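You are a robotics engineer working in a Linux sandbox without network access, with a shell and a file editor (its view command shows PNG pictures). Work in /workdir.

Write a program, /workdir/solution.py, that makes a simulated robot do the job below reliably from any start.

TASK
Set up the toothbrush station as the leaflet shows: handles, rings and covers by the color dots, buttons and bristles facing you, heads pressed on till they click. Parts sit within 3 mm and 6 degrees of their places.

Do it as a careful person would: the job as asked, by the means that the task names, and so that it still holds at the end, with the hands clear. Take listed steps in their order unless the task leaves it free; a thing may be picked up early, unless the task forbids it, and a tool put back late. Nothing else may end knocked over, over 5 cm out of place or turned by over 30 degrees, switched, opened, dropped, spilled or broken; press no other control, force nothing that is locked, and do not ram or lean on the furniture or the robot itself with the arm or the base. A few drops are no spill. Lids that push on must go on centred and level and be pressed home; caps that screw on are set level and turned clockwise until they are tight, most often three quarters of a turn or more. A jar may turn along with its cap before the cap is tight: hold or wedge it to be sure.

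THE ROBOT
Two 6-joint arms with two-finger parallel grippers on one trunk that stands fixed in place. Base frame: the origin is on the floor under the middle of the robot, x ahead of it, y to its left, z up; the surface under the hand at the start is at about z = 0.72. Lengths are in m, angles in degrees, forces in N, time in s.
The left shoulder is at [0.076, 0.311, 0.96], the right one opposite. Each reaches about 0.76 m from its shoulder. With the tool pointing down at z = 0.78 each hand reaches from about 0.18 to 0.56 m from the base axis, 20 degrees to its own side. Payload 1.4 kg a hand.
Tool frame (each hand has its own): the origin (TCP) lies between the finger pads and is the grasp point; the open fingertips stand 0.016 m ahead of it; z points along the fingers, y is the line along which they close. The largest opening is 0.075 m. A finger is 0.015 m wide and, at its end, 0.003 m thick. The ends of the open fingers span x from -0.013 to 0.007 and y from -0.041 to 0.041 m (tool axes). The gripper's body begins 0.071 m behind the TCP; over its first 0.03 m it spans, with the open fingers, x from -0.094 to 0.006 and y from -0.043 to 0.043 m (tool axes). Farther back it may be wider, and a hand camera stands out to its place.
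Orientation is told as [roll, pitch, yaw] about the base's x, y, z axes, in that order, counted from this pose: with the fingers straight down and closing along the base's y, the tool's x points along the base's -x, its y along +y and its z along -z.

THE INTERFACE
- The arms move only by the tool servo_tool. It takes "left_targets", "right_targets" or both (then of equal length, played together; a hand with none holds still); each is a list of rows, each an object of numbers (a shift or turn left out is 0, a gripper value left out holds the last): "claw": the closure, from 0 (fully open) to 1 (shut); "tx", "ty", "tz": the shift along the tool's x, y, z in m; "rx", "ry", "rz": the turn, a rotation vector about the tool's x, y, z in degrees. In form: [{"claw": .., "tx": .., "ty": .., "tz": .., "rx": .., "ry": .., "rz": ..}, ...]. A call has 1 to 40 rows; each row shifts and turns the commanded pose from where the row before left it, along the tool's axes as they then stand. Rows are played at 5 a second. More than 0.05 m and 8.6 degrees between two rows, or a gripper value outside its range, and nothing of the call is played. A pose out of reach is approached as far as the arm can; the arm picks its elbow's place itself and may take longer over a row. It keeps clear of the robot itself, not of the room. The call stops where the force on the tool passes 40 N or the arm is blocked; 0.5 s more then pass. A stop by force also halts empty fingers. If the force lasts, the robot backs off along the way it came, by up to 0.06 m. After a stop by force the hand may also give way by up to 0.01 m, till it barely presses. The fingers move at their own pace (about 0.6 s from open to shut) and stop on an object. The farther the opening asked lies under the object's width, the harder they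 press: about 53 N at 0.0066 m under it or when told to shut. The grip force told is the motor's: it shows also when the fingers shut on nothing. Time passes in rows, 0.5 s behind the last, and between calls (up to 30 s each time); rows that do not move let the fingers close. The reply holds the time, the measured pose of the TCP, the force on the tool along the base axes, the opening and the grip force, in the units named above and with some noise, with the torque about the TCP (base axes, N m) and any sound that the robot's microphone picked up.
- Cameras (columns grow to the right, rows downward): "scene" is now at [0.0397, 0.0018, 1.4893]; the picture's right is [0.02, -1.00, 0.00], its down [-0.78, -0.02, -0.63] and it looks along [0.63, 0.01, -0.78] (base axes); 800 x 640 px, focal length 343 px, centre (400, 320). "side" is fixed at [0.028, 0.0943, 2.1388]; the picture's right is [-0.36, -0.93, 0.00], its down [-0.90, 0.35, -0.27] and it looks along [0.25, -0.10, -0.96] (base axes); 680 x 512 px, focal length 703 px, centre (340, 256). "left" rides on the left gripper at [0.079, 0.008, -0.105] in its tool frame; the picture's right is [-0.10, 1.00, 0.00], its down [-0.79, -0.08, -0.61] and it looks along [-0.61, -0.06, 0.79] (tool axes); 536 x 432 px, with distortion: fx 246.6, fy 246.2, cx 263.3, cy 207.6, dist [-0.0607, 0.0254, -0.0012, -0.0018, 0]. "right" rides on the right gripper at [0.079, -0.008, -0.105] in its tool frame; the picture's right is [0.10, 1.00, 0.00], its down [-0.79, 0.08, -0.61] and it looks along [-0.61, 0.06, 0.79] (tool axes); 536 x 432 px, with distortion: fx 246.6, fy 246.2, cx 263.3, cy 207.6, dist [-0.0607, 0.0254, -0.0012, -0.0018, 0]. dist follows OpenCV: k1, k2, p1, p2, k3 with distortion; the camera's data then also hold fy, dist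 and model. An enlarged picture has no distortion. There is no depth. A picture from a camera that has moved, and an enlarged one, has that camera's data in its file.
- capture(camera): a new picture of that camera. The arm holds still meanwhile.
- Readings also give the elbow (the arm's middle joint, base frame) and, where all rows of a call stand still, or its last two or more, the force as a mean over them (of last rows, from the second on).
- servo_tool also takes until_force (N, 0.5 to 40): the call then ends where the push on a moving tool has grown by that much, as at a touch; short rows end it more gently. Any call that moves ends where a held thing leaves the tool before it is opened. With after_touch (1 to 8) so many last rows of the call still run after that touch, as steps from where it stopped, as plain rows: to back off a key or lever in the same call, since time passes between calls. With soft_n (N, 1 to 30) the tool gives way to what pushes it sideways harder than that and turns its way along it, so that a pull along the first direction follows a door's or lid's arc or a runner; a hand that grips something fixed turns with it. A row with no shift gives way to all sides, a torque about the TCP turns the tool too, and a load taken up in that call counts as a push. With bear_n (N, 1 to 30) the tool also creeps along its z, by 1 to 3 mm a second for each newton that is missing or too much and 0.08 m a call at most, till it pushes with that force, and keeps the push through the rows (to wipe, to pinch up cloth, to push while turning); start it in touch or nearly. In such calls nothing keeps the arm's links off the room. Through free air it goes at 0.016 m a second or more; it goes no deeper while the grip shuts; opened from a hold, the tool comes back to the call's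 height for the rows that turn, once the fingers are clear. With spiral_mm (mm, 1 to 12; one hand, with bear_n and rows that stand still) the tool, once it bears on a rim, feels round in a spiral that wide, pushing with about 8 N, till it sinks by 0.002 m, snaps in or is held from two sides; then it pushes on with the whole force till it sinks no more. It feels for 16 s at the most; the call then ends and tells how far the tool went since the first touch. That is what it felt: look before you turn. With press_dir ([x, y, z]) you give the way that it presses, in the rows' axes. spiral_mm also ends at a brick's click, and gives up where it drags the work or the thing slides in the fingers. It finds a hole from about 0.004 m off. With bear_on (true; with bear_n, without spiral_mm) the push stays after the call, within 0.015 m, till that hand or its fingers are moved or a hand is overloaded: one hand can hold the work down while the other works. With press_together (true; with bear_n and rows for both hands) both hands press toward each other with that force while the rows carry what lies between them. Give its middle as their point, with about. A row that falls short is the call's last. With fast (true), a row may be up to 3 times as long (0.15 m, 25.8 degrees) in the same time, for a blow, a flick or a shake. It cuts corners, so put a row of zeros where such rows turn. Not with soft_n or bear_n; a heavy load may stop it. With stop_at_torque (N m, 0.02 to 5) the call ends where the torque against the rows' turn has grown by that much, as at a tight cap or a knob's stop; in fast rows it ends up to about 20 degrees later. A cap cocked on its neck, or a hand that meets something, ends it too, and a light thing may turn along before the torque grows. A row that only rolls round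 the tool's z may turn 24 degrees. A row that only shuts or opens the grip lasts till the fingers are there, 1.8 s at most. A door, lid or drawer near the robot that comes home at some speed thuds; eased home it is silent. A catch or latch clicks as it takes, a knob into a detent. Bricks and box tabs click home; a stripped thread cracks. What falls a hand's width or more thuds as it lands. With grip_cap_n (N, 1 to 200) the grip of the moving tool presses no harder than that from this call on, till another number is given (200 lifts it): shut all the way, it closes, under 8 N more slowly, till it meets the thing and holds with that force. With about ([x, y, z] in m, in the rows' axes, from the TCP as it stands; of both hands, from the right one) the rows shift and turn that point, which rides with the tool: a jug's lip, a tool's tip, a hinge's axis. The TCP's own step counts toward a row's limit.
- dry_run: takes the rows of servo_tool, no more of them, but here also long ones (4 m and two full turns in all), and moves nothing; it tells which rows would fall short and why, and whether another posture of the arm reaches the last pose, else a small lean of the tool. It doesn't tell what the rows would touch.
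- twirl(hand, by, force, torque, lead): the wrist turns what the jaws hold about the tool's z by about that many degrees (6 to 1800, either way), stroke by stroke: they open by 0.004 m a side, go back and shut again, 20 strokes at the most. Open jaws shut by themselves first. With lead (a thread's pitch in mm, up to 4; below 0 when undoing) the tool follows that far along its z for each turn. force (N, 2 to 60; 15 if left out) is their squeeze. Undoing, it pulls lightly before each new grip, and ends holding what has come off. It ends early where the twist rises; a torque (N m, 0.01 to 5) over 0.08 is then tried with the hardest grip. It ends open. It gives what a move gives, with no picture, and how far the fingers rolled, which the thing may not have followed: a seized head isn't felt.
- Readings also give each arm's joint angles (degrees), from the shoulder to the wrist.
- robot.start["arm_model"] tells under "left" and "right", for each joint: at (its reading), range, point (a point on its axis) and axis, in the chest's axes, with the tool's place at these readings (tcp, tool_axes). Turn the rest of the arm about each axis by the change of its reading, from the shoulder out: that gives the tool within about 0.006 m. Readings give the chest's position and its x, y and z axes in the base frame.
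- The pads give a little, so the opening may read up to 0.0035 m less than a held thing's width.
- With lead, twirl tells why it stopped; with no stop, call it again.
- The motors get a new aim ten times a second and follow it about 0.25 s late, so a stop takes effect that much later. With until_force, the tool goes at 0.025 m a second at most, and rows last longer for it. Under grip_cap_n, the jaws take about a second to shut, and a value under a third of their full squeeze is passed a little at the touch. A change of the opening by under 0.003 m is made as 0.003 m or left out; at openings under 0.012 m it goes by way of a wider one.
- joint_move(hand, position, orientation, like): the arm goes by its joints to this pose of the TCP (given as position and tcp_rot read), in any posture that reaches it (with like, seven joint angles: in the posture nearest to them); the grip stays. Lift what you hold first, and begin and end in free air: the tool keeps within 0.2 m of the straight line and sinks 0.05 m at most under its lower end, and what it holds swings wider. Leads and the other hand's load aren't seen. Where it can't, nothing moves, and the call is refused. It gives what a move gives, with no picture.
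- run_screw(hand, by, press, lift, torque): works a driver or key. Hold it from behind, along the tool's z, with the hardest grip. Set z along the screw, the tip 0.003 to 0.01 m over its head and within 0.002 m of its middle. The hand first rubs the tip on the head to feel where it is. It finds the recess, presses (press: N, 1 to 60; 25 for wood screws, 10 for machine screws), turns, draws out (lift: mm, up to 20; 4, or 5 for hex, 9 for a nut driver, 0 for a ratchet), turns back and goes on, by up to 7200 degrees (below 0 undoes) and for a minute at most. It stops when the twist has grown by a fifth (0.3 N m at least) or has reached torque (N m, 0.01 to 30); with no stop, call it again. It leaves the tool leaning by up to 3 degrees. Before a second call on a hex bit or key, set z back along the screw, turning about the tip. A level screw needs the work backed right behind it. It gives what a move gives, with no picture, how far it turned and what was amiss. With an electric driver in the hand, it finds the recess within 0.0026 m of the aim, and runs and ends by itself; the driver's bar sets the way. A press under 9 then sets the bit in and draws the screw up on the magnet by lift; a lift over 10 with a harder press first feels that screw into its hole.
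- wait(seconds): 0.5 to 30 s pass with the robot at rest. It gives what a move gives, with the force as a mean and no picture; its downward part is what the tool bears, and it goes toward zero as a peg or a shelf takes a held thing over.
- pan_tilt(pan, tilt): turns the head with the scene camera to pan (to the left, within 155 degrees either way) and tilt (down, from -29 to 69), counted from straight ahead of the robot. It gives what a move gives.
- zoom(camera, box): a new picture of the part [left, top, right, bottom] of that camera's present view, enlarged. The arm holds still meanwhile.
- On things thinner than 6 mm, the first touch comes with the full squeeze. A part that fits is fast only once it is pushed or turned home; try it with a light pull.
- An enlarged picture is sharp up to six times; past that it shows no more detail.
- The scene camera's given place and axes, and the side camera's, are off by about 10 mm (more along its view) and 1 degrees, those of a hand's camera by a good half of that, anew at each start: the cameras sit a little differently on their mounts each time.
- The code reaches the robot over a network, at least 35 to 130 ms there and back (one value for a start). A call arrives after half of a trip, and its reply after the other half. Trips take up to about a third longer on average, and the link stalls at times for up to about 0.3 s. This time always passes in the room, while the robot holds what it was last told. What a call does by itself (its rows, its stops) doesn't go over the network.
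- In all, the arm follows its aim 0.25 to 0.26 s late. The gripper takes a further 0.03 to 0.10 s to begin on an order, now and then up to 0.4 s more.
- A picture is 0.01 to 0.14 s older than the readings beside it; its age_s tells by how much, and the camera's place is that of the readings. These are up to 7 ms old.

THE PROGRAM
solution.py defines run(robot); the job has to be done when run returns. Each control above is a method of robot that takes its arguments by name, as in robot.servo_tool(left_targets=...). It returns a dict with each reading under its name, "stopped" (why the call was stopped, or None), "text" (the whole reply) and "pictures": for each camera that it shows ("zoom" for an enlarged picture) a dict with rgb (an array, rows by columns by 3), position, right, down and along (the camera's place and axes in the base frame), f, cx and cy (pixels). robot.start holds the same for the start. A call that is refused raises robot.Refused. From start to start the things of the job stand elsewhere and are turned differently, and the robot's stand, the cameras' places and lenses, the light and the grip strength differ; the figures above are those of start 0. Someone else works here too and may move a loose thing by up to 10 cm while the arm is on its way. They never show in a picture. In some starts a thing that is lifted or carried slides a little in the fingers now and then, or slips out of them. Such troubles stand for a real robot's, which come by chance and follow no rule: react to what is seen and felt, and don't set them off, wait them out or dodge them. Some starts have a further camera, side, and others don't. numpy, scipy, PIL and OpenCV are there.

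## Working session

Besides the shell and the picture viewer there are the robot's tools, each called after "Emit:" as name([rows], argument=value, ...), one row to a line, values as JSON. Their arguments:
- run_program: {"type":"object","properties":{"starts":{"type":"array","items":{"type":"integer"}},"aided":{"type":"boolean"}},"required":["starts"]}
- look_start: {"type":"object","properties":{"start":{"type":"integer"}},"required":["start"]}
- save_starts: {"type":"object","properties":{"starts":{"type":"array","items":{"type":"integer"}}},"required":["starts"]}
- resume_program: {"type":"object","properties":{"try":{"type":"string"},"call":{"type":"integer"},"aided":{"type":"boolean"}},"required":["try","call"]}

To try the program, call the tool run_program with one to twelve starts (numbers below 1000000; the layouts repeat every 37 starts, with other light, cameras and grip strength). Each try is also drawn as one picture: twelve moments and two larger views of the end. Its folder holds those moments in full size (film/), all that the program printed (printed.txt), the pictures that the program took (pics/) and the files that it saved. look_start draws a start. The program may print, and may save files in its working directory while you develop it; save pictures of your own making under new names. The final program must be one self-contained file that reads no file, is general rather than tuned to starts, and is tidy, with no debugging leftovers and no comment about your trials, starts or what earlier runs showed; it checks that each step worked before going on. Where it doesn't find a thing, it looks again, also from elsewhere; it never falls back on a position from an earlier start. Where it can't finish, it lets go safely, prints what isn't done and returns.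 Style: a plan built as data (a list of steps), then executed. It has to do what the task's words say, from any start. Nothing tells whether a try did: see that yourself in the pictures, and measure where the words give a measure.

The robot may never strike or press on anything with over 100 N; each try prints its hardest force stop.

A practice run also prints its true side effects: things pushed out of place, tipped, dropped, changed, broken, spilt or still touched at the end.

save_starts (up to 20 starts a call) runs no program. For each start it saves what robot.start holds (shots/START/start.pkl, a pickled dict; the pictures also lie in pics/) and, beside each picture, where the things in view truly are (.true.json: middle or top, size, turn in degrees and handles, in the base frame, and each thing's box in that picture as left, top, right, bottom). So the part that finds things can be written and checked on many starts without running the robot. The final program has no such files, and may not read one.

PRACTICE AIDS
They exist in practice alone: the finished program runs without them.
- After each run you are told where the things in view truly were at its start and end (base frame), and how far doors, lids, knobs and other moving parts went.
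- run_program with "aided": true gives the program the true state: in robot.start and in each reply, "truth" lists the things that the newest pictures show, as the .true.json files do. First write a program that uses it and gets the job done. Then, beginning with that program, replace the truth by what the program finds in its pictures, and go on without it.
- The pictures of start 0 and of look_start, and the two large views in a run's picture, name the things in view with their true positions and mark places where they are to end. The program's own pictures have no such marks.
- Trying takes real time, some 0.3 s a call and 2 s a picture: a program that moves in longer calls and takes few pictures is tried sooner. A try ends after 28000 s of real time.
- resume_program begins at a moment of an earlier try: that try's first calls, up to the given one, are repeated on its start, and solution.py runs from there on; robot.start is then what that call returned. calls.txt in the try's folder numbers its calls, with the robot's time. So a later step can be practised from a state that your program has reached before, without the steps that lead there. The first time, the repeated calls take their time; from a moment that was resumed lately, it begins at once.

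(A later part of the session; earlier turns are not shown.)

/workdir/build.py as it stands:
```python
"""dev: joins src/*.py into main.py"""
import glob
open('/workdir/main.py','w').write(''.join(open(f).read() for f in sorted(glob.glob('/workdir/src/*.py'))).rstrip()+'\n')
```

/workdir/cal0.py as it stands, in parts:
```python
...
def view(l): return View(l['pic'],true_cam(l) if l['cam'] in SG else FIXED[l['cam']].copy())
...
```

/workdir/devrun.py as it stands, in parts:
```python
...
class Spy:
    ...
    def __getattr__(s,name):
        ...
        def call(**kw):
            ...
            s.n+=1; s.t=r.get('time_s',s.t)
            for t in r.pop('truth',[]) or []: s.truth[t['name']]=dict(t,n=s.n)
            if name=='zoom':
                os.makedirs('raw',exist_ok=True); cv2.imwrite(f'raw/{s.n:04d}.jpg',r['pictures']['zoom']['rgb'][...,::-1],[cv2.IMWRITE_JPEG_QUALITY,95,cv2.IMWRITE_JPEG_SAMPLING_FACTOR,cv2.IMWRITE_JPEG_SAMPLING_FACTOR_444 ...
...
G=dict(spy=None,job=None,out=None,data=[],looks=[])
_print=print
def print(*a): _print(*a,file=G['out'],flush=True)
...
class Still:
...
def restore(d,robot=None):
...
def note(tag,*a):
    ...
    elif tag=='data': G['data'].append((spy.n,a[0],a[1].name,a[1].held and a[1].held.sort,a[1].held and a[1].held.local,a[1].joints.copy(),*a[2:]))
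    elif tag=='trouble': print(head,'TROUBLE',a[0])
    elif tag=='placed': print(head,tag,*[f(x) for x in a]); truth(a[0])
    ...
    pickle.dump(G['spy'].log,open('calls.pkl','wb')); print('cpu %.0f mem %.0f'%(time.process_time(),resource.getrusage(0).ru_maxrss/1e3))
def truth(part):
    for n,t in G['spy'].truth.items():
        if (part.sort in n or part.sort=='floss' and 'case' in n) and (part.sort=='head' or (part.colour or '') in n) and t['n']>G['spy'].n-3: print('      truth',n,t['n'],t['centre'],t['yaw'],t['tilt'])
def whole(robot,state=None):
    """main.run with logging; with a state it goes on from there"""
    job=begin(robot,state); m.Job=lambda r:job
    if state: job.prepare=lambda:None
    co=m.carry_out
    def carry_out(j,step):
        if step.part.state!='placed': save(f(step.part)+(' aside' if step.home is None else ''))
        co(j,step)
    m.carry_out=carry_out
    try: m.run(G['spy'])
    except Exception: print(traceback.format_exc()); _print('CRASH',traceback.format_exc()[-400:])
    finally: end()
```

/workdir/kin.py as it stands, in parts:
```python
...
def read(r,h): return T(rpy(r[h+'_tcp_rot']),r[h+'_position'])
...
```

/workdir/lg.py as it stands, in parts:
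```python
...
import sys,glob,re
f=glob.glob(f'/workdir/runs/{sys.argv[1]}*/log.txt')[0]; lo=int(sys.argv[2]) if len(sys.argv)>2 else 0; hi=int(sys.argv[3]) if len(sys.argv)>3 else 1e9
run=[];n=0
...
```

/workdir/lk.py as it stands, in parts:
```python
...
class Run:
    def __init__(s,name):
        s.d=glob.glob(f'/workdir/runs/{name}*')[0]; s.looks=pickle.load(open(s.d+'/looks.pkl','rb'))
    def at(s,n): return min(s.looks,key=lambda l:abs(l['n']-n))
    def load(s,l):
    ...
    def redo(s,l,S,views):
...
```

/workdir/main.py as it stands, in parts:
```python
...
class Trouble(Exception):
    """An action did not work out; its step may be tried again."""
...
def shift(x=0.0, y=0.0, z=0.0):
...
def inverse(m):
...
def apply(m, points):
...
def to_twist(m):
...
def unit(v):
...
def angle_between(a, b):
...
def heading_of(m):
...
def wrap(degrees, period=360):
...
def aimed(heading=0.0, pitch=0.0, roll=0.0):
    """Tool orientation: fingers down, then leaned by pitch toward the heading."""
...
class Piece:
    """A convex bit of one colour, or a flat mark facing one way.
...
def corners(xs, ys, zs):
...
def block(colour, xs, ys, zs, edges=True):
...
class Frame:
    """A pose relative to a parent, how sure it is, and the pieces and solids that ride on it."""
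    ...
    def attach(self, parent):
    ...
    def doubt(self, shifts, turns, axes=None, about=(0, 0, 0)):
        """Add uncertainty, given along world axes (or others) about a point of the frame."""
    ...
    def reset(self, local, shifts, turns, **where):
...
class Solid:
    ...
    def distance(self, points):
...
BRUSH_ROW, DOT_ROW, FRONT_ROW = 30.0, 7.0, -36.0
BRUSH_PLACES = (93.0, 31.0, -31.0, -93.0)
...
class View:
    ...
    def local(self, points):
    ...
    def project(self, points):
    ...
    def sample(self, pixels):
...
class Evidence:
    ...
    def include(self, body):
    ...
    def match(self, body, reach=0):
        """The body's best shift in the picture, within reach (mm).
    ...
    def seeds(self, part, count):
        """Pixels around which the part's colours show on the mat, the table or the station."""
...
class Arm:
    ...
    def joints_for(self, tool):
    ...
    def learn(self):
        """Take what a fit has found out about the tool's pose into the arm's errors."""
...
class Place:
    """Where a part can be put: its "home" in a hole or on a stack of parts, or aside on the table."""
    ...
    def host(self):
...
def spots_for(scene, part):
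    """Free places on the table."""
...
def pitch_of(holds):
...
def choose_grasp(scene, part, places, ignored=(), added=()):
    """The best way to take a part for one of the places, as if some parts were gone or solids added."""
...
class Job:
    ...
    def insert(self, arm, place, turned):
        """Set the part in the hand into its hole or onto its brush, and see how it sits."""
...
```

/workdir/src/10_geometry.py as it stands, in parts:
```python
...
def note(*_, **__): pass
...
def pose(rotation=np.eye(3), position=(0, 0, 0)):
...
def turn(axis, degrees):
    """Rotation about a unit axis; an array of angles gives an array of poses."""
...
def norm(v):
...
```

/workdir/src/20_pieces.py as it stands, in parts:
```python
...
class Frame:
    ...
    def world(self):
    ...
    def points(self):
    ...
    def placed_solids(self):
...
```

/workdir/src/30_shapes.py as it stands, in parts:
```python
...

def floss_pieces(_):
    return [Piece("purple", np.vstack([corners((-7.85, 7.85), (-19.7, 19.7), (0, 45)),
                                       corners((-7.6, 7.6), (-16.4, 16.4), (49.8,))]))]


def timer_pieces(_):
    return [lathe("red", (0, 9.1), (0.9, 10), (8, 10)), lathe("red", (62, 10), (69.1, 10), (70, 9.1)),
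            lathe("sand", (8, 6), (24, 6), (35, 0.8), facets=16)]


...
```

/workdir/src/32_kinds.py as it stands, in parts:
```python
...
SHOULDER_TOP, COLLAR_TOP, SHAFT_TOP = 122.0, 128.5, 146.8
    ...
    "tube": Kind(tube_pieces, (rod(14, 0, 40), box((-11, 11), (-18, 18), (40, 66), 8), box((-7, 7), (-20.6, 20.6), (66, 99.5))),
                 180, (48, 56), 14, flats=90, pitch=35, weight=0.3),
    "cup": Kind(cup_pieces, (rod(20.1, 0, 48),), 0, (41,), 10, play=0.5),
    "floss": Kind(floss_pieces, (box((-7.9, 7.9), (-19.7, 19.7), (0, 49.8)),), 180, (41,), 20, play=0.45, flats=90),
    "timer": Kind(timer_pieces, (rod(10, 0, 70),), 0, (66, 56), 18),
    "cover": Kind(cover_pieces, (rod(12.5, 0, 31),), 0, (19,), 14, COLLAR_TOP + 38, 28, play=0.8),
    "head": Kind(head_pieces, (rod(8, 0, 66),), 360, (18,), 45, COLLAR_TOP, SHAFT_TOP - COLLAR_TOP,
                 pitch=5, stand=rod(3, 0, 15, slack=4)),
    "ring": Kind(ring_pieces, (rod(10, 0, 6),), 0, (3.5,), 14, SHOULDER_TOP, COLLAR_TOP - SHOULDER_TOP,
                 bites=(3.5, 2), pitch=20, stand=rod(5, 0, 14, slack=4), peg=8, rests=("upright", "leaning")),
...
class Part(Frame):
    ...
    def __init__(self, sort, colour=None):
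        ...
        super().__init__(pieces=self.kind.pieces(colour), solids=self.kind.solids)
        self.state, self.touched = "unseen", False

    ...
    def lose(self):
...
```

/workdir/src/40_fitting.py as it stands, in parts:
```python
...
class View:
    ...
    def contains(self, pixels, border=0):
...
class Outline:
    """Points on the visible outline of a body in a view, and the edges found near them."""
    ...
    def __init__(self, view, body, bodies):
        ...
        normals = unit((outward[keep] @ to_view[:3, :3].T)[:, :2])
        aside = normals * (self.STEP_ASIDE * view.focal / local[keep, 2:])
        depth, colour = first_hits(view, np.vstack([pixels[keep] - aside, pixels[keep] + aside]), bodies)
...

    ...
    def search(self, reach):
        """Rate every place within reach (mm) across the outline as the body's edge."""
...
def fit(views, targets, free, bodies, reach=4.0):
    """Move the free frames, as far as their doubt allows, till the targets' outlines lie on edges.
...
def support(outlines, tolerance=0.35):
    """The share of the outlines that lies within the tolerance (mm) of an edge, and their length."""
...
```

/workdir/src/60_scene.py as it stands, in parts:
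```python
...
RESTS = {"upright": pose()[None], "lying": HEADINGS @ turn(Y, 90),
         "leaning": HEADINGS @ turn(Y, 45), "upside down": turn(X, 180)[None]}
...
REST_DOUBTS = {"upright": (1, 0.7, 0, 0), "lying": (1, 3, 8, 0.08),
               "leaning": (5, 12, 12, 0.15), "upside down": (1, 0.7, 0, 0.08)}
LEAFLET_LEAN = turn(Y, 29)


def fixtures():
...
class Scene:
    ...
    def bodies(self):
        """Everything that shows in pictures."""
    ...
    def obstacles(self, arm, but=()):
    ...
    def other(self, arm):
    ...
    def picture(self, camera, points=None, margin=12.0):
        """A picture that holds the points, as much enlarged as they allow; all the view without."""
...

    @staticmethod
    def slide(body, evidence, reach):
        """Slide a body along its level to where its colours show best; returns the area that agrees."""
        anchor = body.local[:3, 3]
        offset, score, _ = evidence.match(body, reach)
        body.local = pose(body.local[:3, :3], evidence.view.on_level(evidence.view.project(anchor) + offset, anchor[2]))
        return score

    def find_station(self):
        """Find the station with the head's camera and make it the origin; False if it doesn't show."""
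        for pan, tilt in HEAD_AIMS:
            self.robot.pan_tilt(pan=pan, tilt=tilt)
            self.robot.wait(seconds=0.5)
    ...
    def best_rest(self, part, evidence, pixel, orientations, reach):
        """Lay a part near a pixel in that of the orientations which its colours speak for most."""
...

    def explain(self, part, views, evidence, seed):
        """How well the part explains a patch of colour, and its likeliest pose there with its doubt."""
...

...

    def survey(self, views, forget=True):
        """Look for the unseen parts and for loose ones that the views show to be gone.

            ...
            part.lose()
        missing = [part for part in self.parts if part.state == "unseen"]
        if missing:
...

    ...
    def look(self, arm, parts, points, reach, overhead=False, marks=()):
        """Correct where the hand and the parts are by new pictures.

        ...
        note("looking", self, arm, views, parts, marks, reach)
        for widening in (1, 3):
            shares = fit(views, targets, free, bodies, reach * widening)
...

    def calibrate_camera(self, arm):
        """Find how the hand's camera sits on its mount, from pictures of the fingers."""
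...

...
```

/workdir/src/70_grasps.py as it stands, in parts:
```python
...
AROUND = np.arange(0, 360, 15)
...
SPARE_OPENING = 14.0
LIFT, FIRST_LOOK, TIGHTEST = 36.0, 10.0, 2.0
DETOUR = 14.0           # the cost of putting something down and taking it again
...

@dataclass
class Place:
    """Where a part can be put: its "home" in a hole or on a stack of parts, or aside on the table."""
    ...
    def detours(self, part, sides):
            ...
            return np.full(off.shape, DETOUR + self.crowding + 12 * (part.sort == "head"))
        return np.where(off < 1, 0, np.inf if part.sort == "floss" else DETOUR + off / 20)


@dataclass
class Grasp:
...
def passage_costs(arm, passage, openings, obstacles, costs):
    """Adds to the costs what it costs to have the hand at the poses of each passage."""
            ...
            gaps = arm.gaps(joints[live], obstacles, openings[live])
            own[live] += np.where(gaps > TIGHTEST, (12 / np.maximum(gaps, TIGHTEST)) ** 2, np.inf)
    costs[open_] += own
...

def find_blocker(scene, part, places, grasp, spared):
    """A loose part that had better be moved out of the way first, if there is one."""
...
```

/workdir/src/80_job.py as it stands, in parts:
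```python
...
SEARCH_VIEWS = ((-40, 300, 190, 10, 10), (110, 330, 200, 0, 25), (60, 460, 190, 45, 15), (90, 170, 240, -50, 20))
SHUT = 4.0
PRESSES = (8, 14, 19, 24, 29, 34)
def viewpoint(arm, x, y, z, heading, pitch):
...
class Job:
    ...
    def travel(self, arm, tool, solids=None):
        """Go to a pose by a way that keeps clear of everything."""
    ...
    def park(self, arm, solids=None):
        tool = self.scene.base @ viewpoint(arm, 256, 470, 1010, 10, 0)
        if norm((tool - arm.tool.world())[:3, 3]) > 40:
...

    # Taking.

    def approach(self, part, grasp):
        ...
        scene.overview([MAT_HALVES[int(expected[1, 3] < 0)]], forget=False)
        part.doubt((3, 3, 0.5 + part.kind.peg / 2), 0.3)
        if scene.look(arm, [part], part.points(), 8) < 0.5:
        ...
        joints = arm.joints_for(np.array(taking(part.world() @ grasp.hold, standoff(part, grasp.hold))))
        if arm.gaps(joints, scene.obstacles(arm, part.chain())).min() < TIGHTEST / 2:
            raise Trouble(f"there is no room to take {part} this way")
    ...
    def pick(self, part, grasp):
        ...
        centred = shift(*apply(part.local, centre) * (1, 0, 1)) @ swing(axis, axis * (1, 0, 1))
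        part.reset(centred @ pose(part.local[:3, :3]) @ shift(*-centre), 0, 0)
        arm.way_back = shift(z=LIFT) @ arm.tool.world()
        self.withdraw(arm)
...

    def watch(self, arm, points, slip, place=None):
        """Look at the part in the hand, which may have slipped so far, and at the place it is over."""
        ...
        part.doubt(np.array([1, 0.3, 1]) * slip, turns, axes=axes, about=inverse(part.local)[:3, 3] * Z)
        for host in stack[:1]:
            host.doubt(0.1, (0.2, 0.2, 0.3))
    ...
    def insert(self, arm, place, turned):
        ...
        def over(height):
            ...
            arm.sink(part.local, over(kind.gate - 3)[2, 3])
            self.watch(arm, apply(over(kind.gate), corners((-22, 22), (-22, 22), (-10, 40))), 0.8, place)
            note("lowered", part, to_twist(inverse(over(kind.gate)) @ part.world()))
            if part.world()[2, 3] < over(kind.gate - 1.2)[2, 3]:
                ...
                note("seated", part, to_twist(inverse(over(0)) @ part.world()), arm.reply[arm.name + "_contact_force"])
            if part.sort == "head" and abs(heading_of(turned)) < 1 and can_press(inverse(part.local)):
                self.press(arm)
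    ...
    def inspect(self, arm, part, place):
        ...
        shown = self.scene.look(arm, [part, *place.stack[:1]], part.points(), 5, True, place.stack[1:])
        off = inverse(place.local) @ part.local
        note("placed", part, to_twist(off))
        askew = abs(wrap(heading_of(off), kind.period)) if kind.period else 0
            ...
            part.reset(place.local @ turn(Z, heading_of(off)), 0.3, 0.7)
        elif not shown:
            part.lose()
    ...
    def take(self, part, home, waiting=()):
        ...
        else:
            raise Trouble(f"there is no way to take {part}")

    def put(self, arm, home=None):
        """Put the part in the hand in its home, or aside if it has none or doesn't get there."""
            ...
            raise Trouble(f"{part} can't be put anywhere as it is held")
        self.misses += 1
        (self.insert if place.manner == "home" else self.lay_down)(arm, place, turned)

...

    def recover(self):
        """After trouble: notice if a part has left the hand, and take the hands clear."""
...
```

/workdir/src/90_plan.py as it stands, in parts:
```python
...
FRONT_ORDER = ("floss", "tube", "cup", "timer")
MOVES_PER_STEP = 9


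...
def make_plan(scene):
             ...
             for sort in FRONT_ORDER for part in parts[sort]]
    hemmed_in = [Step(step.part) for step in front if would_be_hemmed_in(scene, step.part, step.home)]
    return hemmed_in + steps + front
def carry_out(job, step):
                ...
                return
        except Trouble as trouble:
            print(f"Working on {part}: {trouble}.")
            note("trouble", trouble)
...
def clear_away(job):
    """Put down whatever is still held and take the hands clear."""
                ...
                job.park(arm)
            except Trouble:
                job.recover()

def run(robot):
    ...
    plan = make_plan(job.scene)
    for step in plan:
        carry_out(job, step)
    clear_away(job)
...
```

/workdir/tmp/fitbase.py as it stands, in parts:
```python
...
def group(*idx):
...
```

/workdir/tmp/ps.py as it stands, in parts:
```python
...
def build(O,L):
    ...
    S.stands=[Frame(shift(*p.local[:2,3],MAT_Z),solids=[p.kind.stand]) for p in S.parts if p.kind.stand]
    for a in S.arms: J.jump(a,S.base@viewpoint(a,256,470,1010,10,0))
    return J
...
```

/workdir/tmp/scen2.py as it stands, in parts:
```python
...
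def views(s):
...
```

```bash
cd /workdir && cat src/20_pieces.py | sed -n 1,106p; cat > tmp/t5.py <<'EOF'
import sys; sys.path.insert(0,'/workdir')
from lk import *
import dataclasses
job=devrun.restore(pickle.load(open('runs/017_start5/states/0067.pkl','rb'))); S=job.scene
p=next(p for p in S.parts if p.sort=='timer'); print(p.local.round(2),S.leaflet.local.round(2))
print('gap to leaflet',min(S.leaflet.placed_solids()[0].distance(p.points())))
home=Place(shift(FRONT_ROW,FRONT_PLACES['timer'],-22))
for holds in((66,56),(66,56,46,35,24,14,4)):
    p.kind=dataclasses.replace(p.kind,holds=holds); t=time.time()
    for places in([home],spots_for(S,p)):
        g=choose_grasp(S,p,places); print(holds,g.cost,g.hold is not None and (g.arm.name,pitch_of(g.hold),g.hold[:3,3]),time.time()-t)
R=Run('017_start5'); l=R.at(56); job,S,views=R.load(l); R.redo(l,S,views); p=S.parts[l['parts'][0]]; v=views[0]
z=np.arange(28,40,.25)
for x in(-7.85,7.85):
    c=v.sample(v.project(apply(p.world(),np.c_[z*0+x,z*0,z]))[None])[0]; print(x,[(zz,cc.round().tolist()) for zz,cc in zip(z,c) if cc[1]>70], apply(inverse(p.world()),v.frame.world()[:3,3]))
EOF
python tmp/t5.py
```

```text
# ---------------------------------------------------------------- models for seeing

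class Piece:
    """A convex bit of one colour, or a flat mark facing one way.

    Pieces without edges are never fitted; they only hide what lies behind them.
    """

    def __init__(self, colour, points, edges=True, facing=None):
        self.colour, self.edges, self.facing = colour, edges, facing
        self.points = np.asarray(points, float)
        self.planes = np.unique(ConvexHull(self.points).equations.round(4), axis=0)
        self.centre = (self.points.min(0) + self.points.max(0)) / 2
        self.radius = norm(self.points - self.centre).max()

    def entry(self, eye, rays):
        """Distance along each unit ray at which it enters the piece; inf on a miss."""
        depth = np.full(len(rays), np.inf)
        along = rays @ (self.centre - eye)
        near = np.flatnonzero(norm(self.centre - eye) ** 2 - along ** 2 < self.radius ** 2)
        if len(near):
            slope = rays[near] @ self.planes[:, :3].T + 1e-12
            cut = -(self.planes[:, :3] @ eye + self.planes[:, 3]) / slope
            enter = np.where(slope < 0, cut, 0).max(1)
            leave = np.where(slope > 0, cut, np.inf).min(1)
            depth[near] = np.where((0 < enter) & (enter < leave), enter, np.inf)
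        return depth

    def shows(self, eye):
        return self.facing is None or unit(eye - self.centre) @ self.facing > 0.1

    def rim(self, eye):
        """Indices of the corners on the outline as seen from the eye, in order."""
        ahead = -self.planes[np.argmax(self.planes[:, :3] @ eye + self.planes[:, 3]), :3]
        right = unit(np.cross(ahead, np.eye(3)[np.argmin(abs(ahead))]))
        flat = (self.points - eye) @ np.c_[right, np.cross(ahead, right), ahead]
        flat = flat[:, :2] / np.maximum(flat[:, 2:], 1e-6)
        return cv2.convexHull((flat - flat.mean(0)).astype(np.float32), returnPoints=False)[:, 0]


def circle(radius, z, facets=36):
    angle = np.arange(facets) * 2 * np.pi / facets
    return np.c_[radius * np.cos(angle), radius * np.sin(angle), np.full(facets, z)]


def lathe(colour, *profile, at=np.eye(4), facets=36, edges=True):
    """A round piece from (height, radius) pairs."""
    return Piece(colour, apply(at, np.vstack([circle(r, z, facets) for z, r in profile])), edges)


def mark(colour, outline, at):
    points = np.vstack([outline, outline + 0.05 * Z])
    return Piece(colour, apply(at, points), facing=at[:3, 2])


def disc(colour, radius, at):
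    return mark(colour, circle(radius, 0), at)


def corners(xs, ys, zs):
    return np.array([(x, y, z) for x in xs for y in ys for z in zs], float)


def block(colour, xs, ys, zs, edges=True):
    return Piece(colour, corners(xs, ys, zs), edges)


class Frame:
    """A pose relative to a parent, how sure it is, and the pieces and solids that ride on it."""

    def __init__(self, local=np.eye(4), parent=None, pieces=(), solids=()):
        self.local, self.parent = local.copy(), parent
        self.pieces, self.solids = list(pieces), list(solids)
        self.covariance = np.zeros((6, 6))

    def chain(self):
        return [self] + (self.parent.chain() if self.parent else [])

    def world(self):
        return self.parent.world() @ self.local if self.parent else self.local

    def points(self):
        return apply(self.world(), np.vstack([piece.points for piece in self.pieces]))

    def placed_solids(self):
        return [solid.moved(self.world()) for solid in self.solids]

    def attach(self, parent):
        world = self.world()
        self.parent = parent
        self.local = inverse(parent.world()) @ world if parent else world

    def doubt(self, shifts, turns, axes=None, about=(0, 0, 0)):
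        """Add uncertainty, given along world axes (or others) about a point of the frame."""
        axes = np.eye(3) if axes is None else axes[:3, :3]
        back = self.world()[:3, :3].T @ axes
        lever = np.radians(np.cross(about, back.T).T)
        spread = np.block([[back, lever], [np.zeros((3, 3)), back]])
        spread = spread * np.r_[np.broadcast_to(shifts, 3), np.broadcast_to(turns, 3)]
        self.covariance = self.covariance + spread @ spread.T

    def reset(self, local, shifts, turns, **where):
        self.local, self.covariance = local.copy(), np.zeros((6, 6))
        self.doubt(shifts, turns, **where)


[[  0.71   0.03   0.71 205.14]
 [ -0.04   1.     0.   -95.93]
 [ -0.71  -0.03   0.71 -35.74]
 [  0.     0.     0.     1.  ]] [[  1.    -0.     0.01 227.45]
 [  0.     1.    -0.    -0.09]
 [ -0.01   0.     1.   -42.63]
 [  0.     0.     0.     1.  ]]
gap to leaflet -5.891697685774563
(66, 56) inf False 0.12149357795715332
(66, 56) inf False 0.3148624897003174
(66, 56, 46, 35, 24, 14, 4) inf False 0.2884500026702881
(66, 56, 46, 35, 24, 14, 4) 29.370845863483687 ('right', np.float64(75.00000000000001), array([-11.02,   0.  ,  23.85])) 1.4449121952056885
-7.85 [(np.float64(36.5), [97.0, 81.0, 79.0]), (np.float64(36.75), [124.0, 109.0, 101.0]), (np.float64(37.0), [132.0, 121.0, 106.0]), (np.float64(37.25), [130.0, 120.0, 104.0]), (np.float64(37.5), [113.0, 100.0, 94.0]), (np.float64(37.75), [87.0, 73.0, 77.0])] [-95.01   8.7  127.31]
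7.85 [] [-95.01   8.7  127.31]
```

```bash
cd /workdir && python - <<'EOF'
def edit(p,*pairs):
    s=open(p).read()
    for a,b in pairs:
        assert s.count(a)==1,(p,a,s.count(a)); s=s.replace(a,b)
    open(p,'w').write(s)
import inspect
open('ed.py','w').write('''def edit(p,*pairs):
    p='/workdir/src/'+p if '/' not in p else p
    s=open(p).read()
    for a,b in pairs:
        if isinstance(a,tuple):
            assert s.count(a[0])==1,(p,a[0],s.count(a[0])); i=s.index(a[0]); j=s.index(a[1],i) if a[1] else len(s); s=s[:i]+b+s[j:]
        else:
            assert s.count(a)==1,(p,a,s.count(a)); s=s.replace(a,b)
    open(p,'w').write(s)
''')
EOF
python - <<'EOF'
import sys; sys.path.insert(0,'/workdir')
from ed import edit
edit('30_shapes.py',(('def floss_pieces','def timer_pieces'),'''def floss_pieces(_):
    section = (-7.85, 7.85), (-19.7, 19.7)
    lid = np.vstack([corners(*section, (37.6, 45)), corners((-7.6, 7.6), (-16.4, 16.4), (49.8,))])
    return [block("purple", *section, (0, 36.6)), block("white", *section, (36.6, 37.6)), Piece("purple", lid)]


'''))
edit('40_fitting.py',("aside = normals * (self.STEP_ASIDE * view.focal / local[keep, 2:])","aside = normals * np.maximum(self.STEP_ASIDE * view.focal / local[keep, 2:], 1.7)"))
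edit('32_kinds.py',("180, (48, 56), 14, flats=90","180, (48, 56, 36, 12), 14, flats=90"),("0, (41,), 10, play=0.5","0, (41, 33, 12), 10, play=0.5"),
 ("180, (41,), 20, play=0.45","180, (41, 33, 22, 10), 20, play=0.45"),("0, (66, 56), 18)","0, (66, 56, 46, 35, 24, 14, 4), 18)"),("0, (19,), 14, COLLAR","0, (19, 25, 12), 14, COLLAR"),
 ("0, (3.5,), 14, SHOULDER_TOP","0, (3.5,), 14, SHOULDER_TOP"),
 ('self.state, self.touched = "unseen", False','self.state, self.touched, self.home = "unseen", False, None'))
edit('60_scene.py',
 ('"leaning": (5, 12, 12, 0.15), "upside down": (1, 0.7, 0, 0.08)}','"leaning": (5, 12, 12, 0.15), "upside down": (1, 0.7, 0, 0.12)}'),
 (('    def explain(self','    def survey('),'''    def merit(self, part, views, evidence, most=0.0):
        """Fit a part from where it is guessed to be, and rate the outcome by its outline and its colours."""
        share, length = fit(views, [part], [part], self.bodies() + [part], 6)[part]
        _, score, area = evidence.match(part)
        framed = evidence.view.contains(evidence.view.project(part.points())).all()
        note(part, share, length, score / max(area, 40), most)
        return share * min(1, length / 40) * np.clip(score / max(most, 0.6 * area, 1), 0, 1) * (0.5 + 0.5 * framed)

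    def explain(self, part, views, evidence, seed):
        """How well the part explains a patch of colour, and its likeliest pose there with its doubt."""
        kind, found = part.kind, [(0, None, None)]
        rolls = turn(Z, np.arange(0, kind.period or 1, 15))
        guesses = {rest: self.best_rest(part, evidence, seed, RESTS[rest], 8 + kind.height / 2) for rest in kind.rests}
        most = max(score for score, *_ in guesses.values())
        for rest, (score, pixel, orientation) in guesses.items():
            if score < max(40, 0.4 * most):
                continue
            self.best_rest(part, evidence, pixel, orientation @ rolls, 8)
            height, tilt, heading, rarity = REST_DOUBTS[rest]
            part.reset(part.local, (3, 3, height), (tilt, tilt, heading), about=Z * kind.height / 2)
            part.doubt(0, (0, 0, 10 * bool(kind.period)), axes=part.local)
            found.append((self.merit(part, views, evidence, most) - rarity, part.local, part.covariance))
        return max(found, key=lambda guess: guess[0])

    def explain_at_home(self, part, views, evidence):
        """The same for a part that may be in or on its home, turned in any way."""
        found = []
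        for heading, height in product(np.arange(0, part.kind.period or 1, 30), (0, 8)):
            part.reset(part.home.pose() @ turn(Z, heading) @ shift(z=height), (1.5, 1.5, 4), (4, 4, 15 * bool(part.kind.period)))
            found.append((self.merit(part, views, evidence), part.local, part.covariance))
        return max(found, key=lambda guess: guess[0])

    def find(self, alike, views, evidences):
        """Look for unseen parts that look alike, wherever their colours show."""
        found = []
        for evidence in evidences:
            found += [(*self.explain_at_home(part, views, evidence), part) for part in alike if part.touched and part.home]
            for seed in evidence.seeds(alike[0], 2 + 2 * len(alike)):
                found.append((*self.explain(alike[0], views, evidence, seed), None))
                if len(alike) == 1 and found[-1][0] > 0.7:
                    break
        taken = []
        for merit, local, covariance, owner in sorted(found, key=lambda guess: -guess[0]):
            part = owner or next((part for part in alike if part not in taken), None)
            if merit < 0.35 or part is None:
                break
            middle = apply(local, Z * part.kind.height / 2)
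            if part not in taken and all(norm(other.middle() - middle) > 20 for other in taken):
                part.local, part.covariance, part.state = local, covariance, "loose"
                part.attach(owner and owner.home.host())
                taken.append(part)
                for evidence in evidences:
                    evidence.include(part)

    def is_gone(self, part, views):
        """Whether the views show that a part is no longer there.  If it has only shifted, it is followed."""
        views = [view for view in views if view.contains(view.project(part.points()), 8).all()]
        outlines = [Outline(view, part, self.bodies()) for view in views]
        outlines = [outline for outline in outlines if len(outline.points) >= 8]
        for outline in outlines:
            outline.search(3)
        share, length = support(outlines, 2.0)
        if length < 40 or share > 0.5:
            return False
        shifted = Frame(part.world(), pieces=part.pieces)
        shifted.doubt((6, 6, 0.5), 0.5)
        others = [body for body in self.bodies() if body is not part]
        if fit(views, [shifted], [shifted], others + [shifted], 10)[shifted][0] < 0.55:
            return True
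        if norm((shifted.local - part.world())[:3, 3]) > 8:
            part.attach(None)
            part.local, part.covariance = shifted.local, shifted.covariance
        return False

'''),
 (('        for widening in (1, 3):','    def calibrate_camera'),'''        outcomes = [(0.0, before)]
        for widening in (1, 3):
            for frame, (local, covariance) in zip(free, before):
                frame.local, frame.covariance = local, covariance * widening ** 2
            shares = fit(views, targets, free, bodies, reach * widening)
            note("look", views, targets, bodies, shares, free, before)
            (share, length), (station_share, station_length) = shares[parts[0]], shares[self.station]
            if share > max(0.38, outcomes[-1][0] + 0.1) and length > 15 and (station_share > 0.5 or station_length < 60):
                outcomes.append((share, [(frame.local, frame.covariance) for frame in free]))
            if outcomes[-1][0] > WELL_SHOWN:
                break
        share, after = outcomes[-1]
        for frame, (local, covariance) in zip(free, after):
            frame.local, frame.covariance = local, covariance
        if share:
            arm.learn()
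        return share

    def reconsider(self, part, views, keep):
        """Seek a part anew in the views.  If it isn't found, it is unseen, unless it is to be kept as it was."""
        before = part.parent, part.local, part.covariance
        part.lose()
        self.survey(views, forget=False)
        if part.state == "unseen" and keep:
            (part.parent, part.local, part.covariance), part.state = before, "loose"

'''),
 ('LEAFLET_LEAN = turn(Y, 29)\n','LEAFLET_LEAN = turn(Y, 29)\nWELL_SHOWN = 0.68\n'))
EOF
python build.py; grep -n "def heading_of" -A6 src/10_geometry.py; grep -n "^def \|^import\|^from" src/10_geometry.py | head -50; cat tmp/layouts.py | head -30; ls tmp | tr '\n' ' '
```

```text
92:def heading_of(m):
93-    return np.degrees(np.arctan2(m[1, 0] - m[0, 1], m[0, 0] + m[1, 1]))
94-
95-
96-def wrap(degrees, period=360):
97-    return (degrees + period / 2) % period - period / 2
98-
6:from contextlib import suppress
7:from dataclasses import dataclass
8:from functools import partial
9:from itertools import groupby, product
11:import cv2
12:import numpy as np
13:from scipy.optimize import linear_sum_assignment
14:from scipy.sparse.csgraph import dijkstra
15:from scipy.spatial import ConvexHull
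20:def note(*_, **__): pass
32:def pose(rotation=np.eye(3), position=(0, 0, 0)):
41:def shift(x=0.0, y=0.0, z=0.0):
45:def turn(axis, degrees):
52:def inverse(m):
57:def apply(m, points):
64:def from_twist(twist):
69:def to_twist(m):
80:def norm(v):
84:def unit(v):
88:def angle_between(a, b):
92:def heading_of(m):
96:def wrap(degrees, period=360):
100:def between(a, b, share):
104:def swing(source, target):
119:def link_poses(side, joints):
133:def solve_joints(side, tool):
152:def joint_margin(joints):
158:def aimed(heading=0.0, pitch=0.0, roll=0.0):
import json, glob, pickle, numpy as np, sys, os
for k in sorted(int(x) for x in os.listdir('shots')):
    T={}
    for f in glob.glob(f'shots/{k}/pics/*.true.json'):
        for t in json.load(open(f))['things']: T[t['name']]=t
    s=pickle.load(open(f'shots/{k}/start.pkl','rb'))
    hs=[T.get(c+' toothbrush handle') for c in ('green','pink','blue','yellow')]
    ref=np.array([0.321,0.256,-0.294,-0.36])+0.0195
    P=np.array([h['centre'][:2] for h in hs if h]); r=np.array([x for x,h in zip(ref,hs) if h])
    A=np.linalg.lstsq(np.c_[np.ones(len(r)),r],P,rcond=None)[0]
    o=A[0]; ey=A[1]/np.linalg.norm(A[1]); ex=np.array([ey[1],-ey[0]]); yaw=np.degrees(np.arctan2(ex[1],ex[0]))
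    print('== start',k,'origin',o.round(3),'yaw %.1f'%yaw,'cams',list(s['pictures']),'head',s['text'].split('\n')[-1],'L',s['left_position'],s['left_tcp_rot'],'R',s['right_position'],s['right_tcp_rot'], 'scene',s['pictures']['scene']['position'],s['pictures']['scene']['f'],s['pictures']['scene']['rgb'].shape)
    out=[]
    for n in sorted(T,key=lambda n:n.split()[-1]):
        t=T[n]; d=np.array(t['centre'][:2])-o
        if 'handle' in n and k>1 or 'ring' in n and k>1: continue
        out.append('%s %s(%.3f %.3f %.3f y%.0f t%d)'%(n.split()[0],n.split()[-1],d@ex,d@ey,t['centre'][2],(t['yaw']-yaw+180)%360-180,t['tilt']))
    print('   ','; '.join(out))
a.png a.py b.png b13.py bench.py bench_a.pkl bench_b.pkl c.png c9.pkl c9.py cams4.pkl col9.pkl col9.py col9b.py d9.py dat.py dbg.py err1.py f9.py f9b.py fit1.py fit2.py fit3.py fit4.py fitbase.py fitkin.py g11.py gain9.pkl grip0.npy grip1.npy h9.py h9b.py hull.py k9.py k9b.py k9c.py k9d.py k9e.py ks.py layouts.py leaf.png main_old.py mount9.pkl n10.py n10b.py n10c.py o1.txt o2.txt p9.pkl p9.py p9b.py p9c.py p9d.py parts9.pkl pl.py pl2.py plot.py prof.py ps.py ps2.py ps3.py rect.py s9.py sc.py scen.py scen2.py shapefit.py sol009.py src_016 st1.py st2.py st3.py stack.py starts.png sv.py sv2.py t5.py v1.py 
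```

```bash
cd /workdir && python - <<'EOF'
import sys; sys.path.insert(0,'/workdir')
from ed import edit
edit('70_grasps.py',
 ("LIFT, FIRST_LOOK, TIGHTEST = 36.0, 10.0, 2.0","LIFT, FIRST_LOOK = 36.0, 10.0\nTIGHT, TIGHTEST = 2.0, -2.0"),
 ("own[live] += np.where(gaps > TIGHTEST, (12 / np.maximum(gaps, TIGHTEST)) ** 2, np.inf)",
  "own[live] += np.where(gaps > TIGHTEST, (12 / np.maximum(gaps, TIGHT)) ** 2 + 20 * (TIGHT - gaps).clip(0), np.inf)"),
 ("def find_blocker(",'''def choose_viewpoint(scene, part, random):
    """An arm, and a pose from which its camera sees a part from near by; partly left to chance."""
    options = []
    for arm in scene.arms:
        tools = shift(*part.middle()) @ aimed(*corners(AROUND, (-20, 10, 40), (0,)).T[:2]) @ shift(z=-90)
        costs = passage_costs(arm, [tools], arm.opening, scene.obstacles(arm), random.uniform(0, 3, len(tools)))
        options.append((costs.min(), arm, tools[np.argmin(costs)]))
    cost, arm, tool = min(options, key=lambda option: option[0])
    if not np.isfinite(cost):
        raise Trouble(f"{part} is out of reach")
    return arm, tool


def find_blocker('''),
 ('''@dataclass
class Grasp:''','''    def takes(self, part, lenience=0.0):
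        """Whether a part, as last seen, sits here as it should."""
        off = inverse(self.pose()) @ part.world()
        askew = abs(wrap(heading_of(off), part.kind.period)) if part.kind.period else 0
        return (norm(off[:2, 3]) < 2.5 + lenience and abs(off[2, 3]) < 2.5 + lenience
                and angle_between(off[:3, 2], Z) < 4.5 + lenience and askew < 3 + 2 * lenience)


@dataclass
class Grasp:'''),
 ("+ off / 20)\n\n\n    def takes","+ off / 20)\n\n    def takes"))
edit('80_job.py',
 ("viewpoint(arm, 256, 470, 1010, 10, 0)","viewpoint(arm, *PARKED)"),
 ("SHUT = 4.0","PARKED = (256, 480, 1010, 15, 15)\nSHUT = 4.0"),
 ('''    # Taking.
''','''    def examine(self, part):
        """Look at a part from near by, to see better how it lies."""
        arm, tool = choose_viewpoint(self.scene, part, self.random)
        self.park(self.scene.other(arm))
        self.travel(arm, tool)
        self.scene.reconsider(arm, part, keep=True)

    # Taking.
'''),
 (("        part.doubt((3, 3, 0.5 + part.kind.peg / 2), 0.3)","        if part.state =="),'''        part.doubt((4, 4, 1 + part.touched + part.kind.peg / 2), 0.3)
        share = scene.look(arm, [part], part.points(), 8)
        if share < WELL_SHOWN:
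            scene.reconsider(arm, part, keep=share > 0.5)
'''),
 ("min() < TIGHTEST / 2:","min() < (TIGHT / 2 if grasp.cost < 50 else 2 * TIGHTEST):"),
 ("part.reset(centred @ pose(part.local[:3, :3]) @ shift(*-centre), 0, 0)","part.reset(centred @ pose(part.local[:3, :3]) @ shift(*-centre), 0, 0)\n        self.loosen(arm, 0, (3, 0, 5))"),
 (("    def watch(self","        for host in stack[:1]:"),'''    @staticmethod
    def loosen(arm, shifts, turns):
        """Doubt how the part sits in the hand: across it, along the pads' closing, and along it."""
        part, across, along = arm.held, arm.tool.world()[:3, 1], arm.held.world()[:3, 2]
        axes = pose(np.c_[unit(np.cross(across, along)), across, along])
        part.doubt(shifts, np.multiply(turns, (1, 1, bool(part.kind.period))), axes, inverse(part.local)[:3, 3] * Z)

    def watch(self, arm, points, slip, place=None):
        """Look at the part in the hand, which may have slipped so far, and at the place it is over."""
        part, stack = arm.held, place.stack if place else ()
        self.loosen(arm, np.multiply(slip, (1, 0.3, 1)), np.multiply(slip, (0.4, 2, 0.7)))
'''),
 (('''            self.watch(arm, apply(over(kind.gate), corners((-22, 22), (-22, 22), (-10, 40))), 0.8, place)''','''            note("lowered"'''),
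  '''            with suppress(*[Trouble] * (part.sort == "ring")):
                self.watch(arm, apply(over(kind.gate), corners((-22, 22), (-22, 22), (-10, 40))), 0.8, place)
'''),
 ('abs(heading_of(turned)) < 1 and','abs(heading_of(turned)) < 7 and'),
 (('''        off = inverse(place.local) @ part.local
''','''        elif not shown:'''),'''        note("placed", part, to_twist(inverse(place.local) @ part.local))
        if clicked if part.sort == "head" else shown and place.takes(part):
            part.state = "placed"
            part.reset(place.local @ turn(Z, heading_of(inverse(place.local) @ part.local)), 0.3, 0.7)
'''),
 ('''        else:
            raise Trouble(f"there is no way to take {part}")
''','''        else:
            self.examine(part)
            raise Trouble(f"there is no way to take {part} as it seems to lie")
'''),
 ('''        self.misses += 1
''','''        if place is home and place.stack and part.kind.period:
            turned = turned @ turn(Z, -np.clip(heading_of(place.pose()) / 2, -3, 3))
        self.misses += 1
'''),
 ('''    def recover(self):''','''    def review(self, parts):
        """See from the head whether placed parts still sit as they should; if not, they are to be done again."""
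        scene = self.scene
        for part in parts:
            part.doubt((1.5, 1.5, 1), (4, 4, 3 * bool(part.kind.period)), about=Z * part.kind.height / 2)
            share, _ = fit([scene.picture("scene", part.points())], [part], [part], scene.bodies(), 5)[part]
            note("review", part, share * 100, to_twist(inverse(part.home.local) @ part.local))
            if share < 0.3:
                part.lose()
            elif not part.home.takes(part, 1.5):
                part.state = "loose"

    def recover(self):'''))
edit('60_scene.py',(("    def reconsider(self","        if part.state == \"unseen\" and keep"),'''    def reconsider(self, arm, part, keep):
        """Seek a part anew with a hand's camera.  If it isn't found it is unseen, or else kept as it was."""
        before = part.parent, part.local, part.covariance
        view = self.picture(arm.name, part.middle() + corners(*[(-110, 110)] * 3))
        part.lose()
        self.survey([view], forget=False)
'''))
edit('90_plan.py',("MOVES_PER_STEP = 9\n","MOVES_PER_STEP = 7\nPASSES = 4\nMISHAPS = (Trouble, ArithmeticError, LookupError, ValueError, cv2.error)\n"),
 ('''    hemmed_in = [''','''    for step in steps + front:
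        step.part.home = step.home
    hemmed_in = ['''),
 ('''        except Trouble as trouble:
            print(f"Working on''','''        except MISHAPS as trouble:
            print(f"Working on'''),
 ('''            except Trouble:
                job.recover()''','''            except MISHAPS:
                job.recover()'''),
 (("    for step in plan:\n        carry_out","    missing ="),'''    for _ in range(PASSES):
        for step in plan:
            carry_out(job, step)
        clear_away(job)
        job.review([part for part in job.scene.parts if part.state == "placed" and part.sort in ("cover", *FRONT_ORDER)])
        plan = [step for step in plan if step.home]
        if all(step.part.state == "placed" for step in plan):
            break
'''))
edit('/workdir/devrun.py',
 ("            for t in r.pop('truth',[]) or []: s.truth[t['name']]=dict(t,n=s.n)\n","            s.last=r.pop('truth',[]) or []\n            for t in s.last: s.truth[t['name']]=dict(t,n=s.n)\n"),
 ("elif tag=='trouble': print(head,'TROUBLE',a[0])","elif tag=='trouble': print(head,'TROUBLE',a[0],'' if isinstance(a[0],Trouble) else traceback.format_exc())"),
 (("def truth(part):","def whole"),'''def truth(part):
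    for t in G['spy'].last+[t for t in G['spy'].truth.values() if t['n']>G['spy'].n-2 and t['n']<G['spy'].n]:
        n=t['name']
        if (part.sort=='head' and 'brush head' in n or part.sort!='head' and part.sort in n and (part.colour or '') in n) and norm(np.array(t['centre'])*1e3-apply(inverse(G['job'].scene.base),part.middle()))<45: print('      truth',n,t['centre'],t['yaw'],t['tilt']); break
def final():
    S=G['job'].scene; spy=G['spy']; T={}
    if not spy.truth: return
    for y in BRUSH_PLACES:
        S.picture('scene',np.array([[BRUSH_ROW,y,135.]]))
        for t in spy.last: T[t['name'],round(t['centre'][1]*20) if 'head' in t['name'] and 'brush head' in t['name'] else 0]=t
    S.picture('scene',S.station.points())
    for t in spy.last: T.setdefault((t['name'],0),t) if 'brush head' not in t['name'] else 0
    print('FINAL','; '.join(f"{n.split()[0]} {n.split()[-1]} z{t['centre'][2]*1e3:.0f} y{t['yaw']+90:.0f} t{t['tilt']}" for (n,_),t in sorted(T.items(),key=lambda kv:kv[0][0].split()[-1])))
'''),
 ("    try: m.run(G['spy'])\n","    try: m.run(G['spy']); final()\n"))
EOF
python build.py; sed -i 's/viewpoint(a,256,470,1010,10,0)/viewpoint(a,*PARKED)/; s/    def recover(s): s.out+=. TROUBLE./&\n    def examine(s,p): pass/' tmp/ps.py; sed -n '/^if __name__/,$p' tmp/ps.py; python - <<'EOF'
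import sys; sys.path.insert(0,'/workdir')
from lk import *
job=devrun.restore(pickle.load(open('runs/017_start5/states/0067.pkl','rb'))); S=job.scene
print(S.arms[0].joints_for(S.base@viewpoint(S.arms[0],*PARKED)))
p=next(p for p in S.parts if p.sort=='timer'); a,t=choose_viewpoint(S,p,job.random); print(a.name,t.round(2))
EOF
time python tmp/ps.py 0 1 5 7 10
```

```text
if __name__=='__main__':
  for k in sys.argv[1:]:
    O,L=synthetic(int(k[1:])) if k[0]=='s' else layout(int(k)); J=build(O,L); J.out=''; J.worst=J.moves=0; J.scene.overview=lambda *a,**k:[]; t=time.process_time()
    m.note=lambda tag,*a: tag=='travel' and a[1]<18 and setattr(J,'out',J.out+' (route %d %.0f)'%a[1:]); m.MOVES_PER_STEP=5; m.print=lambda *a:setattr(J,'out',J.out+' !'+a[0])
    for st in make_plan(J.scene): carry_out(J,st)
    print('==',k,O[:2],'moves',J.moves,'worst %.0f cpu %.0f routes %.0f'%(J.worst,time.process_time()-t,J.rt),'MISSING',[str(p) for p in J.scene.parts if p.state!='placed']); print(J.out,flush=True)
[-40.36  -9.91 106.68  66.49  84.08 -24.26]
left [[ -0.38   0.87   0.32 200.96]
 [  0.66   0.5   -0.56 -45.82]
 [ -0.64   0.    -0.77  57.95]
 [  0.     0.     0.     1.  ]]
== 0 [407. -20.] moves 20 worst 14 cpu 26 routes 14 MISSING []
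 pink_handle[l 13 p65 s-0] blue_handle[r 14 p65 s-0] floss[r 13 p30 s90]
== 1 [307. -20.] moves 24 worst 24 cpu 44 routes 15 MISSING []
 green_handle[l 21 p70 s-0]>u[ 75. 540.] yellow_handle[r 21 p70 s-0]>u[ -75. -540.] pink_handle[l 24 p70 s-0]>u[-75. 540.] blue_handle[r 24 p70 s-0]>u[ -75. -540.] floss[r 8 p20 s90] tube[l 13 p10 s90] cup[r 12 p55 s-165] timer[r 7 p50 s-60]
== 5 [357.  30.] moves 22 worst 24 cpu 42 routes 24 MISSING []
 floss[l 16 p10 s180]>u[  0. 540.] timer[r 24 p75 s-0]>u[ -75. -540.] green_handle[l 6 p70 s-0] (route 10 10) yellow_handle[r 6 p70 s-0] (route 10 12) pink_handle[l 19 p70 s-15] blue_handle[r 15 p65 s-0] pink_cover[l 16 p80 s-15] floss[l 9 p20 s90] tube[l 9 p65 s-90]
== 7 [357. -70.] moves 21 worst 36 cpu 35 routes 19 MISSING []
 floss[r 16 p10 s90]>u[ -75. -540.] green_handle[l 7 p70 s-0] (route 10 13) yellow_handle[r 9 p65 s-0] pink_handle[l 18 p75 s-15] blue_handle[r 15 p65 s-0] yellow_ring[l 6 p30 s-15] blue_cover[r 36 p-70 s-165] floss[r 8 p20 s90] tube[l 10 p50 s-90] cup[l 7 p50 s-75]
== 10 [307. -70.] moves 25 worst 31 cpu 48 routes 17 MISSING []
 green_handle[l 22 p70 s-0]>u[ 75. 540.] yellow_handle[r 20 p70 s-0]>u[ -75. -540.] pink_handle[l 31 p70 s-15]>u[ 75. 540.] blue_handle[r 22 p75 s-0]>u[ -75. -540.] yellow_ring[r 12 p40 s60] floss[l 16 p20 s180]>u[  0. 540.] floss[l 8 p20 s90] cup[r 9 p10 s105] timer[r 7 p50 s-135]
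real	3m39.865s
user	3m12.968s
sys	0m2.124s
```

```bash
cd /workdir && python build.py && python -c "import main" && cat solution.py && ls runs | tail -3 && grep -n "def examine\|def review\|def loosen\|def reconsider\|def takes" main.py
```

```text
import sys; sys.path.insert(0,'/workdir')
import devrun
def run(robot):
    devrun.whole(robot)
017_start1
017_start5
017_start7
1536:    def reconsider(self, arm, part, keep):
1630:    def takes(self, part, lenience=0.0):
1925:    def examine(self, part):
1989:    def loosen(arm, shifts, turns):
2152:    def review(self, parts):
```

```bash
cd /workdir && python - <<'EOF'
import sys; sys.path.insert(0,'/workdir')
from ed import edit
edit('/workdir/devrun.py',("    m.carry_out=carry_out\n","    m.carry_out=carry_out; m.print=lambda t: None if t.startswith('Working') else _print(t)\n"))
EOF
cat > sm.py <<'EOF'
"""dev: summary of runs: python sm.py PREFIX..."""
import sys,glob,re
for pre in sys.argv[1:]:
  for d in sorted(glob.glob(f'/workdir/runs/{pre}*')):
    out=[];prev=None;last=''
    try: L=open(d+'/log.txt').read().split('\n')
    except OSError: continue
    for i,l in enumerate(L):
        l=re.sub(r' +',' ',l).strip(); k=re.match(r'(\d+) \d+s (.*)',l); n,t=k.groups() if k else('',l)
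        if t.startswith('placed'):
            name=re.match(r'placed (.*?) \[',t).group(1)
            if name==last: out.append(f'{n} AGAIN {name} after {lastv}')
            last,lastv=name,t[t.index('['):]; continue
        if t.startswith('review'):
            v=[float(x) for x in re.findall(r'-?[\d.]+',t)]
            if v[0]>55 and max(map(abs,v[1:4]))<2.2 and max(map(abs,v[4:6]))<3.5: continue
        elif t.startswith('put'):
            if ' home ' in t: continue
            t=re.sub(r'\.0\b','',t)
        elif t.startswith('EVENT'):
            if 'heard: snap stopped: None' in t: continue
        elif t.startswith('FINAL'):
            P=[x.split() for x in t[6:].split('; ')]
            t='FINAL '+' '.join(p[1][:2]+':'+p[3][1:]+('/'+p[4] if int(p[4][1:])>2 else '')+(p[2] if p[1]=='head' and p[2]!='z902' else '') if p[1] in('handle','head','case') else p[0]+p[1][:3]+'/'+p[4] for p in P if len(p)==5 and (p[1] in('handle','head','case') or int(p[4][1:])>2))
        elif not re.match(r'TROUBLE|SURVEY|REFUSED|Traceback|\w*Error|cpu',t): continue
        if t!=prev: out.append(f'{n} {t[:150]}')
        prev=t
    print('==',d.split('/')[-1]); print('\n'.join(out[:22]+(['...']+out[-3:] if len(out)>25 else out[22:])))
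EOF
```

```text
(no output)
```

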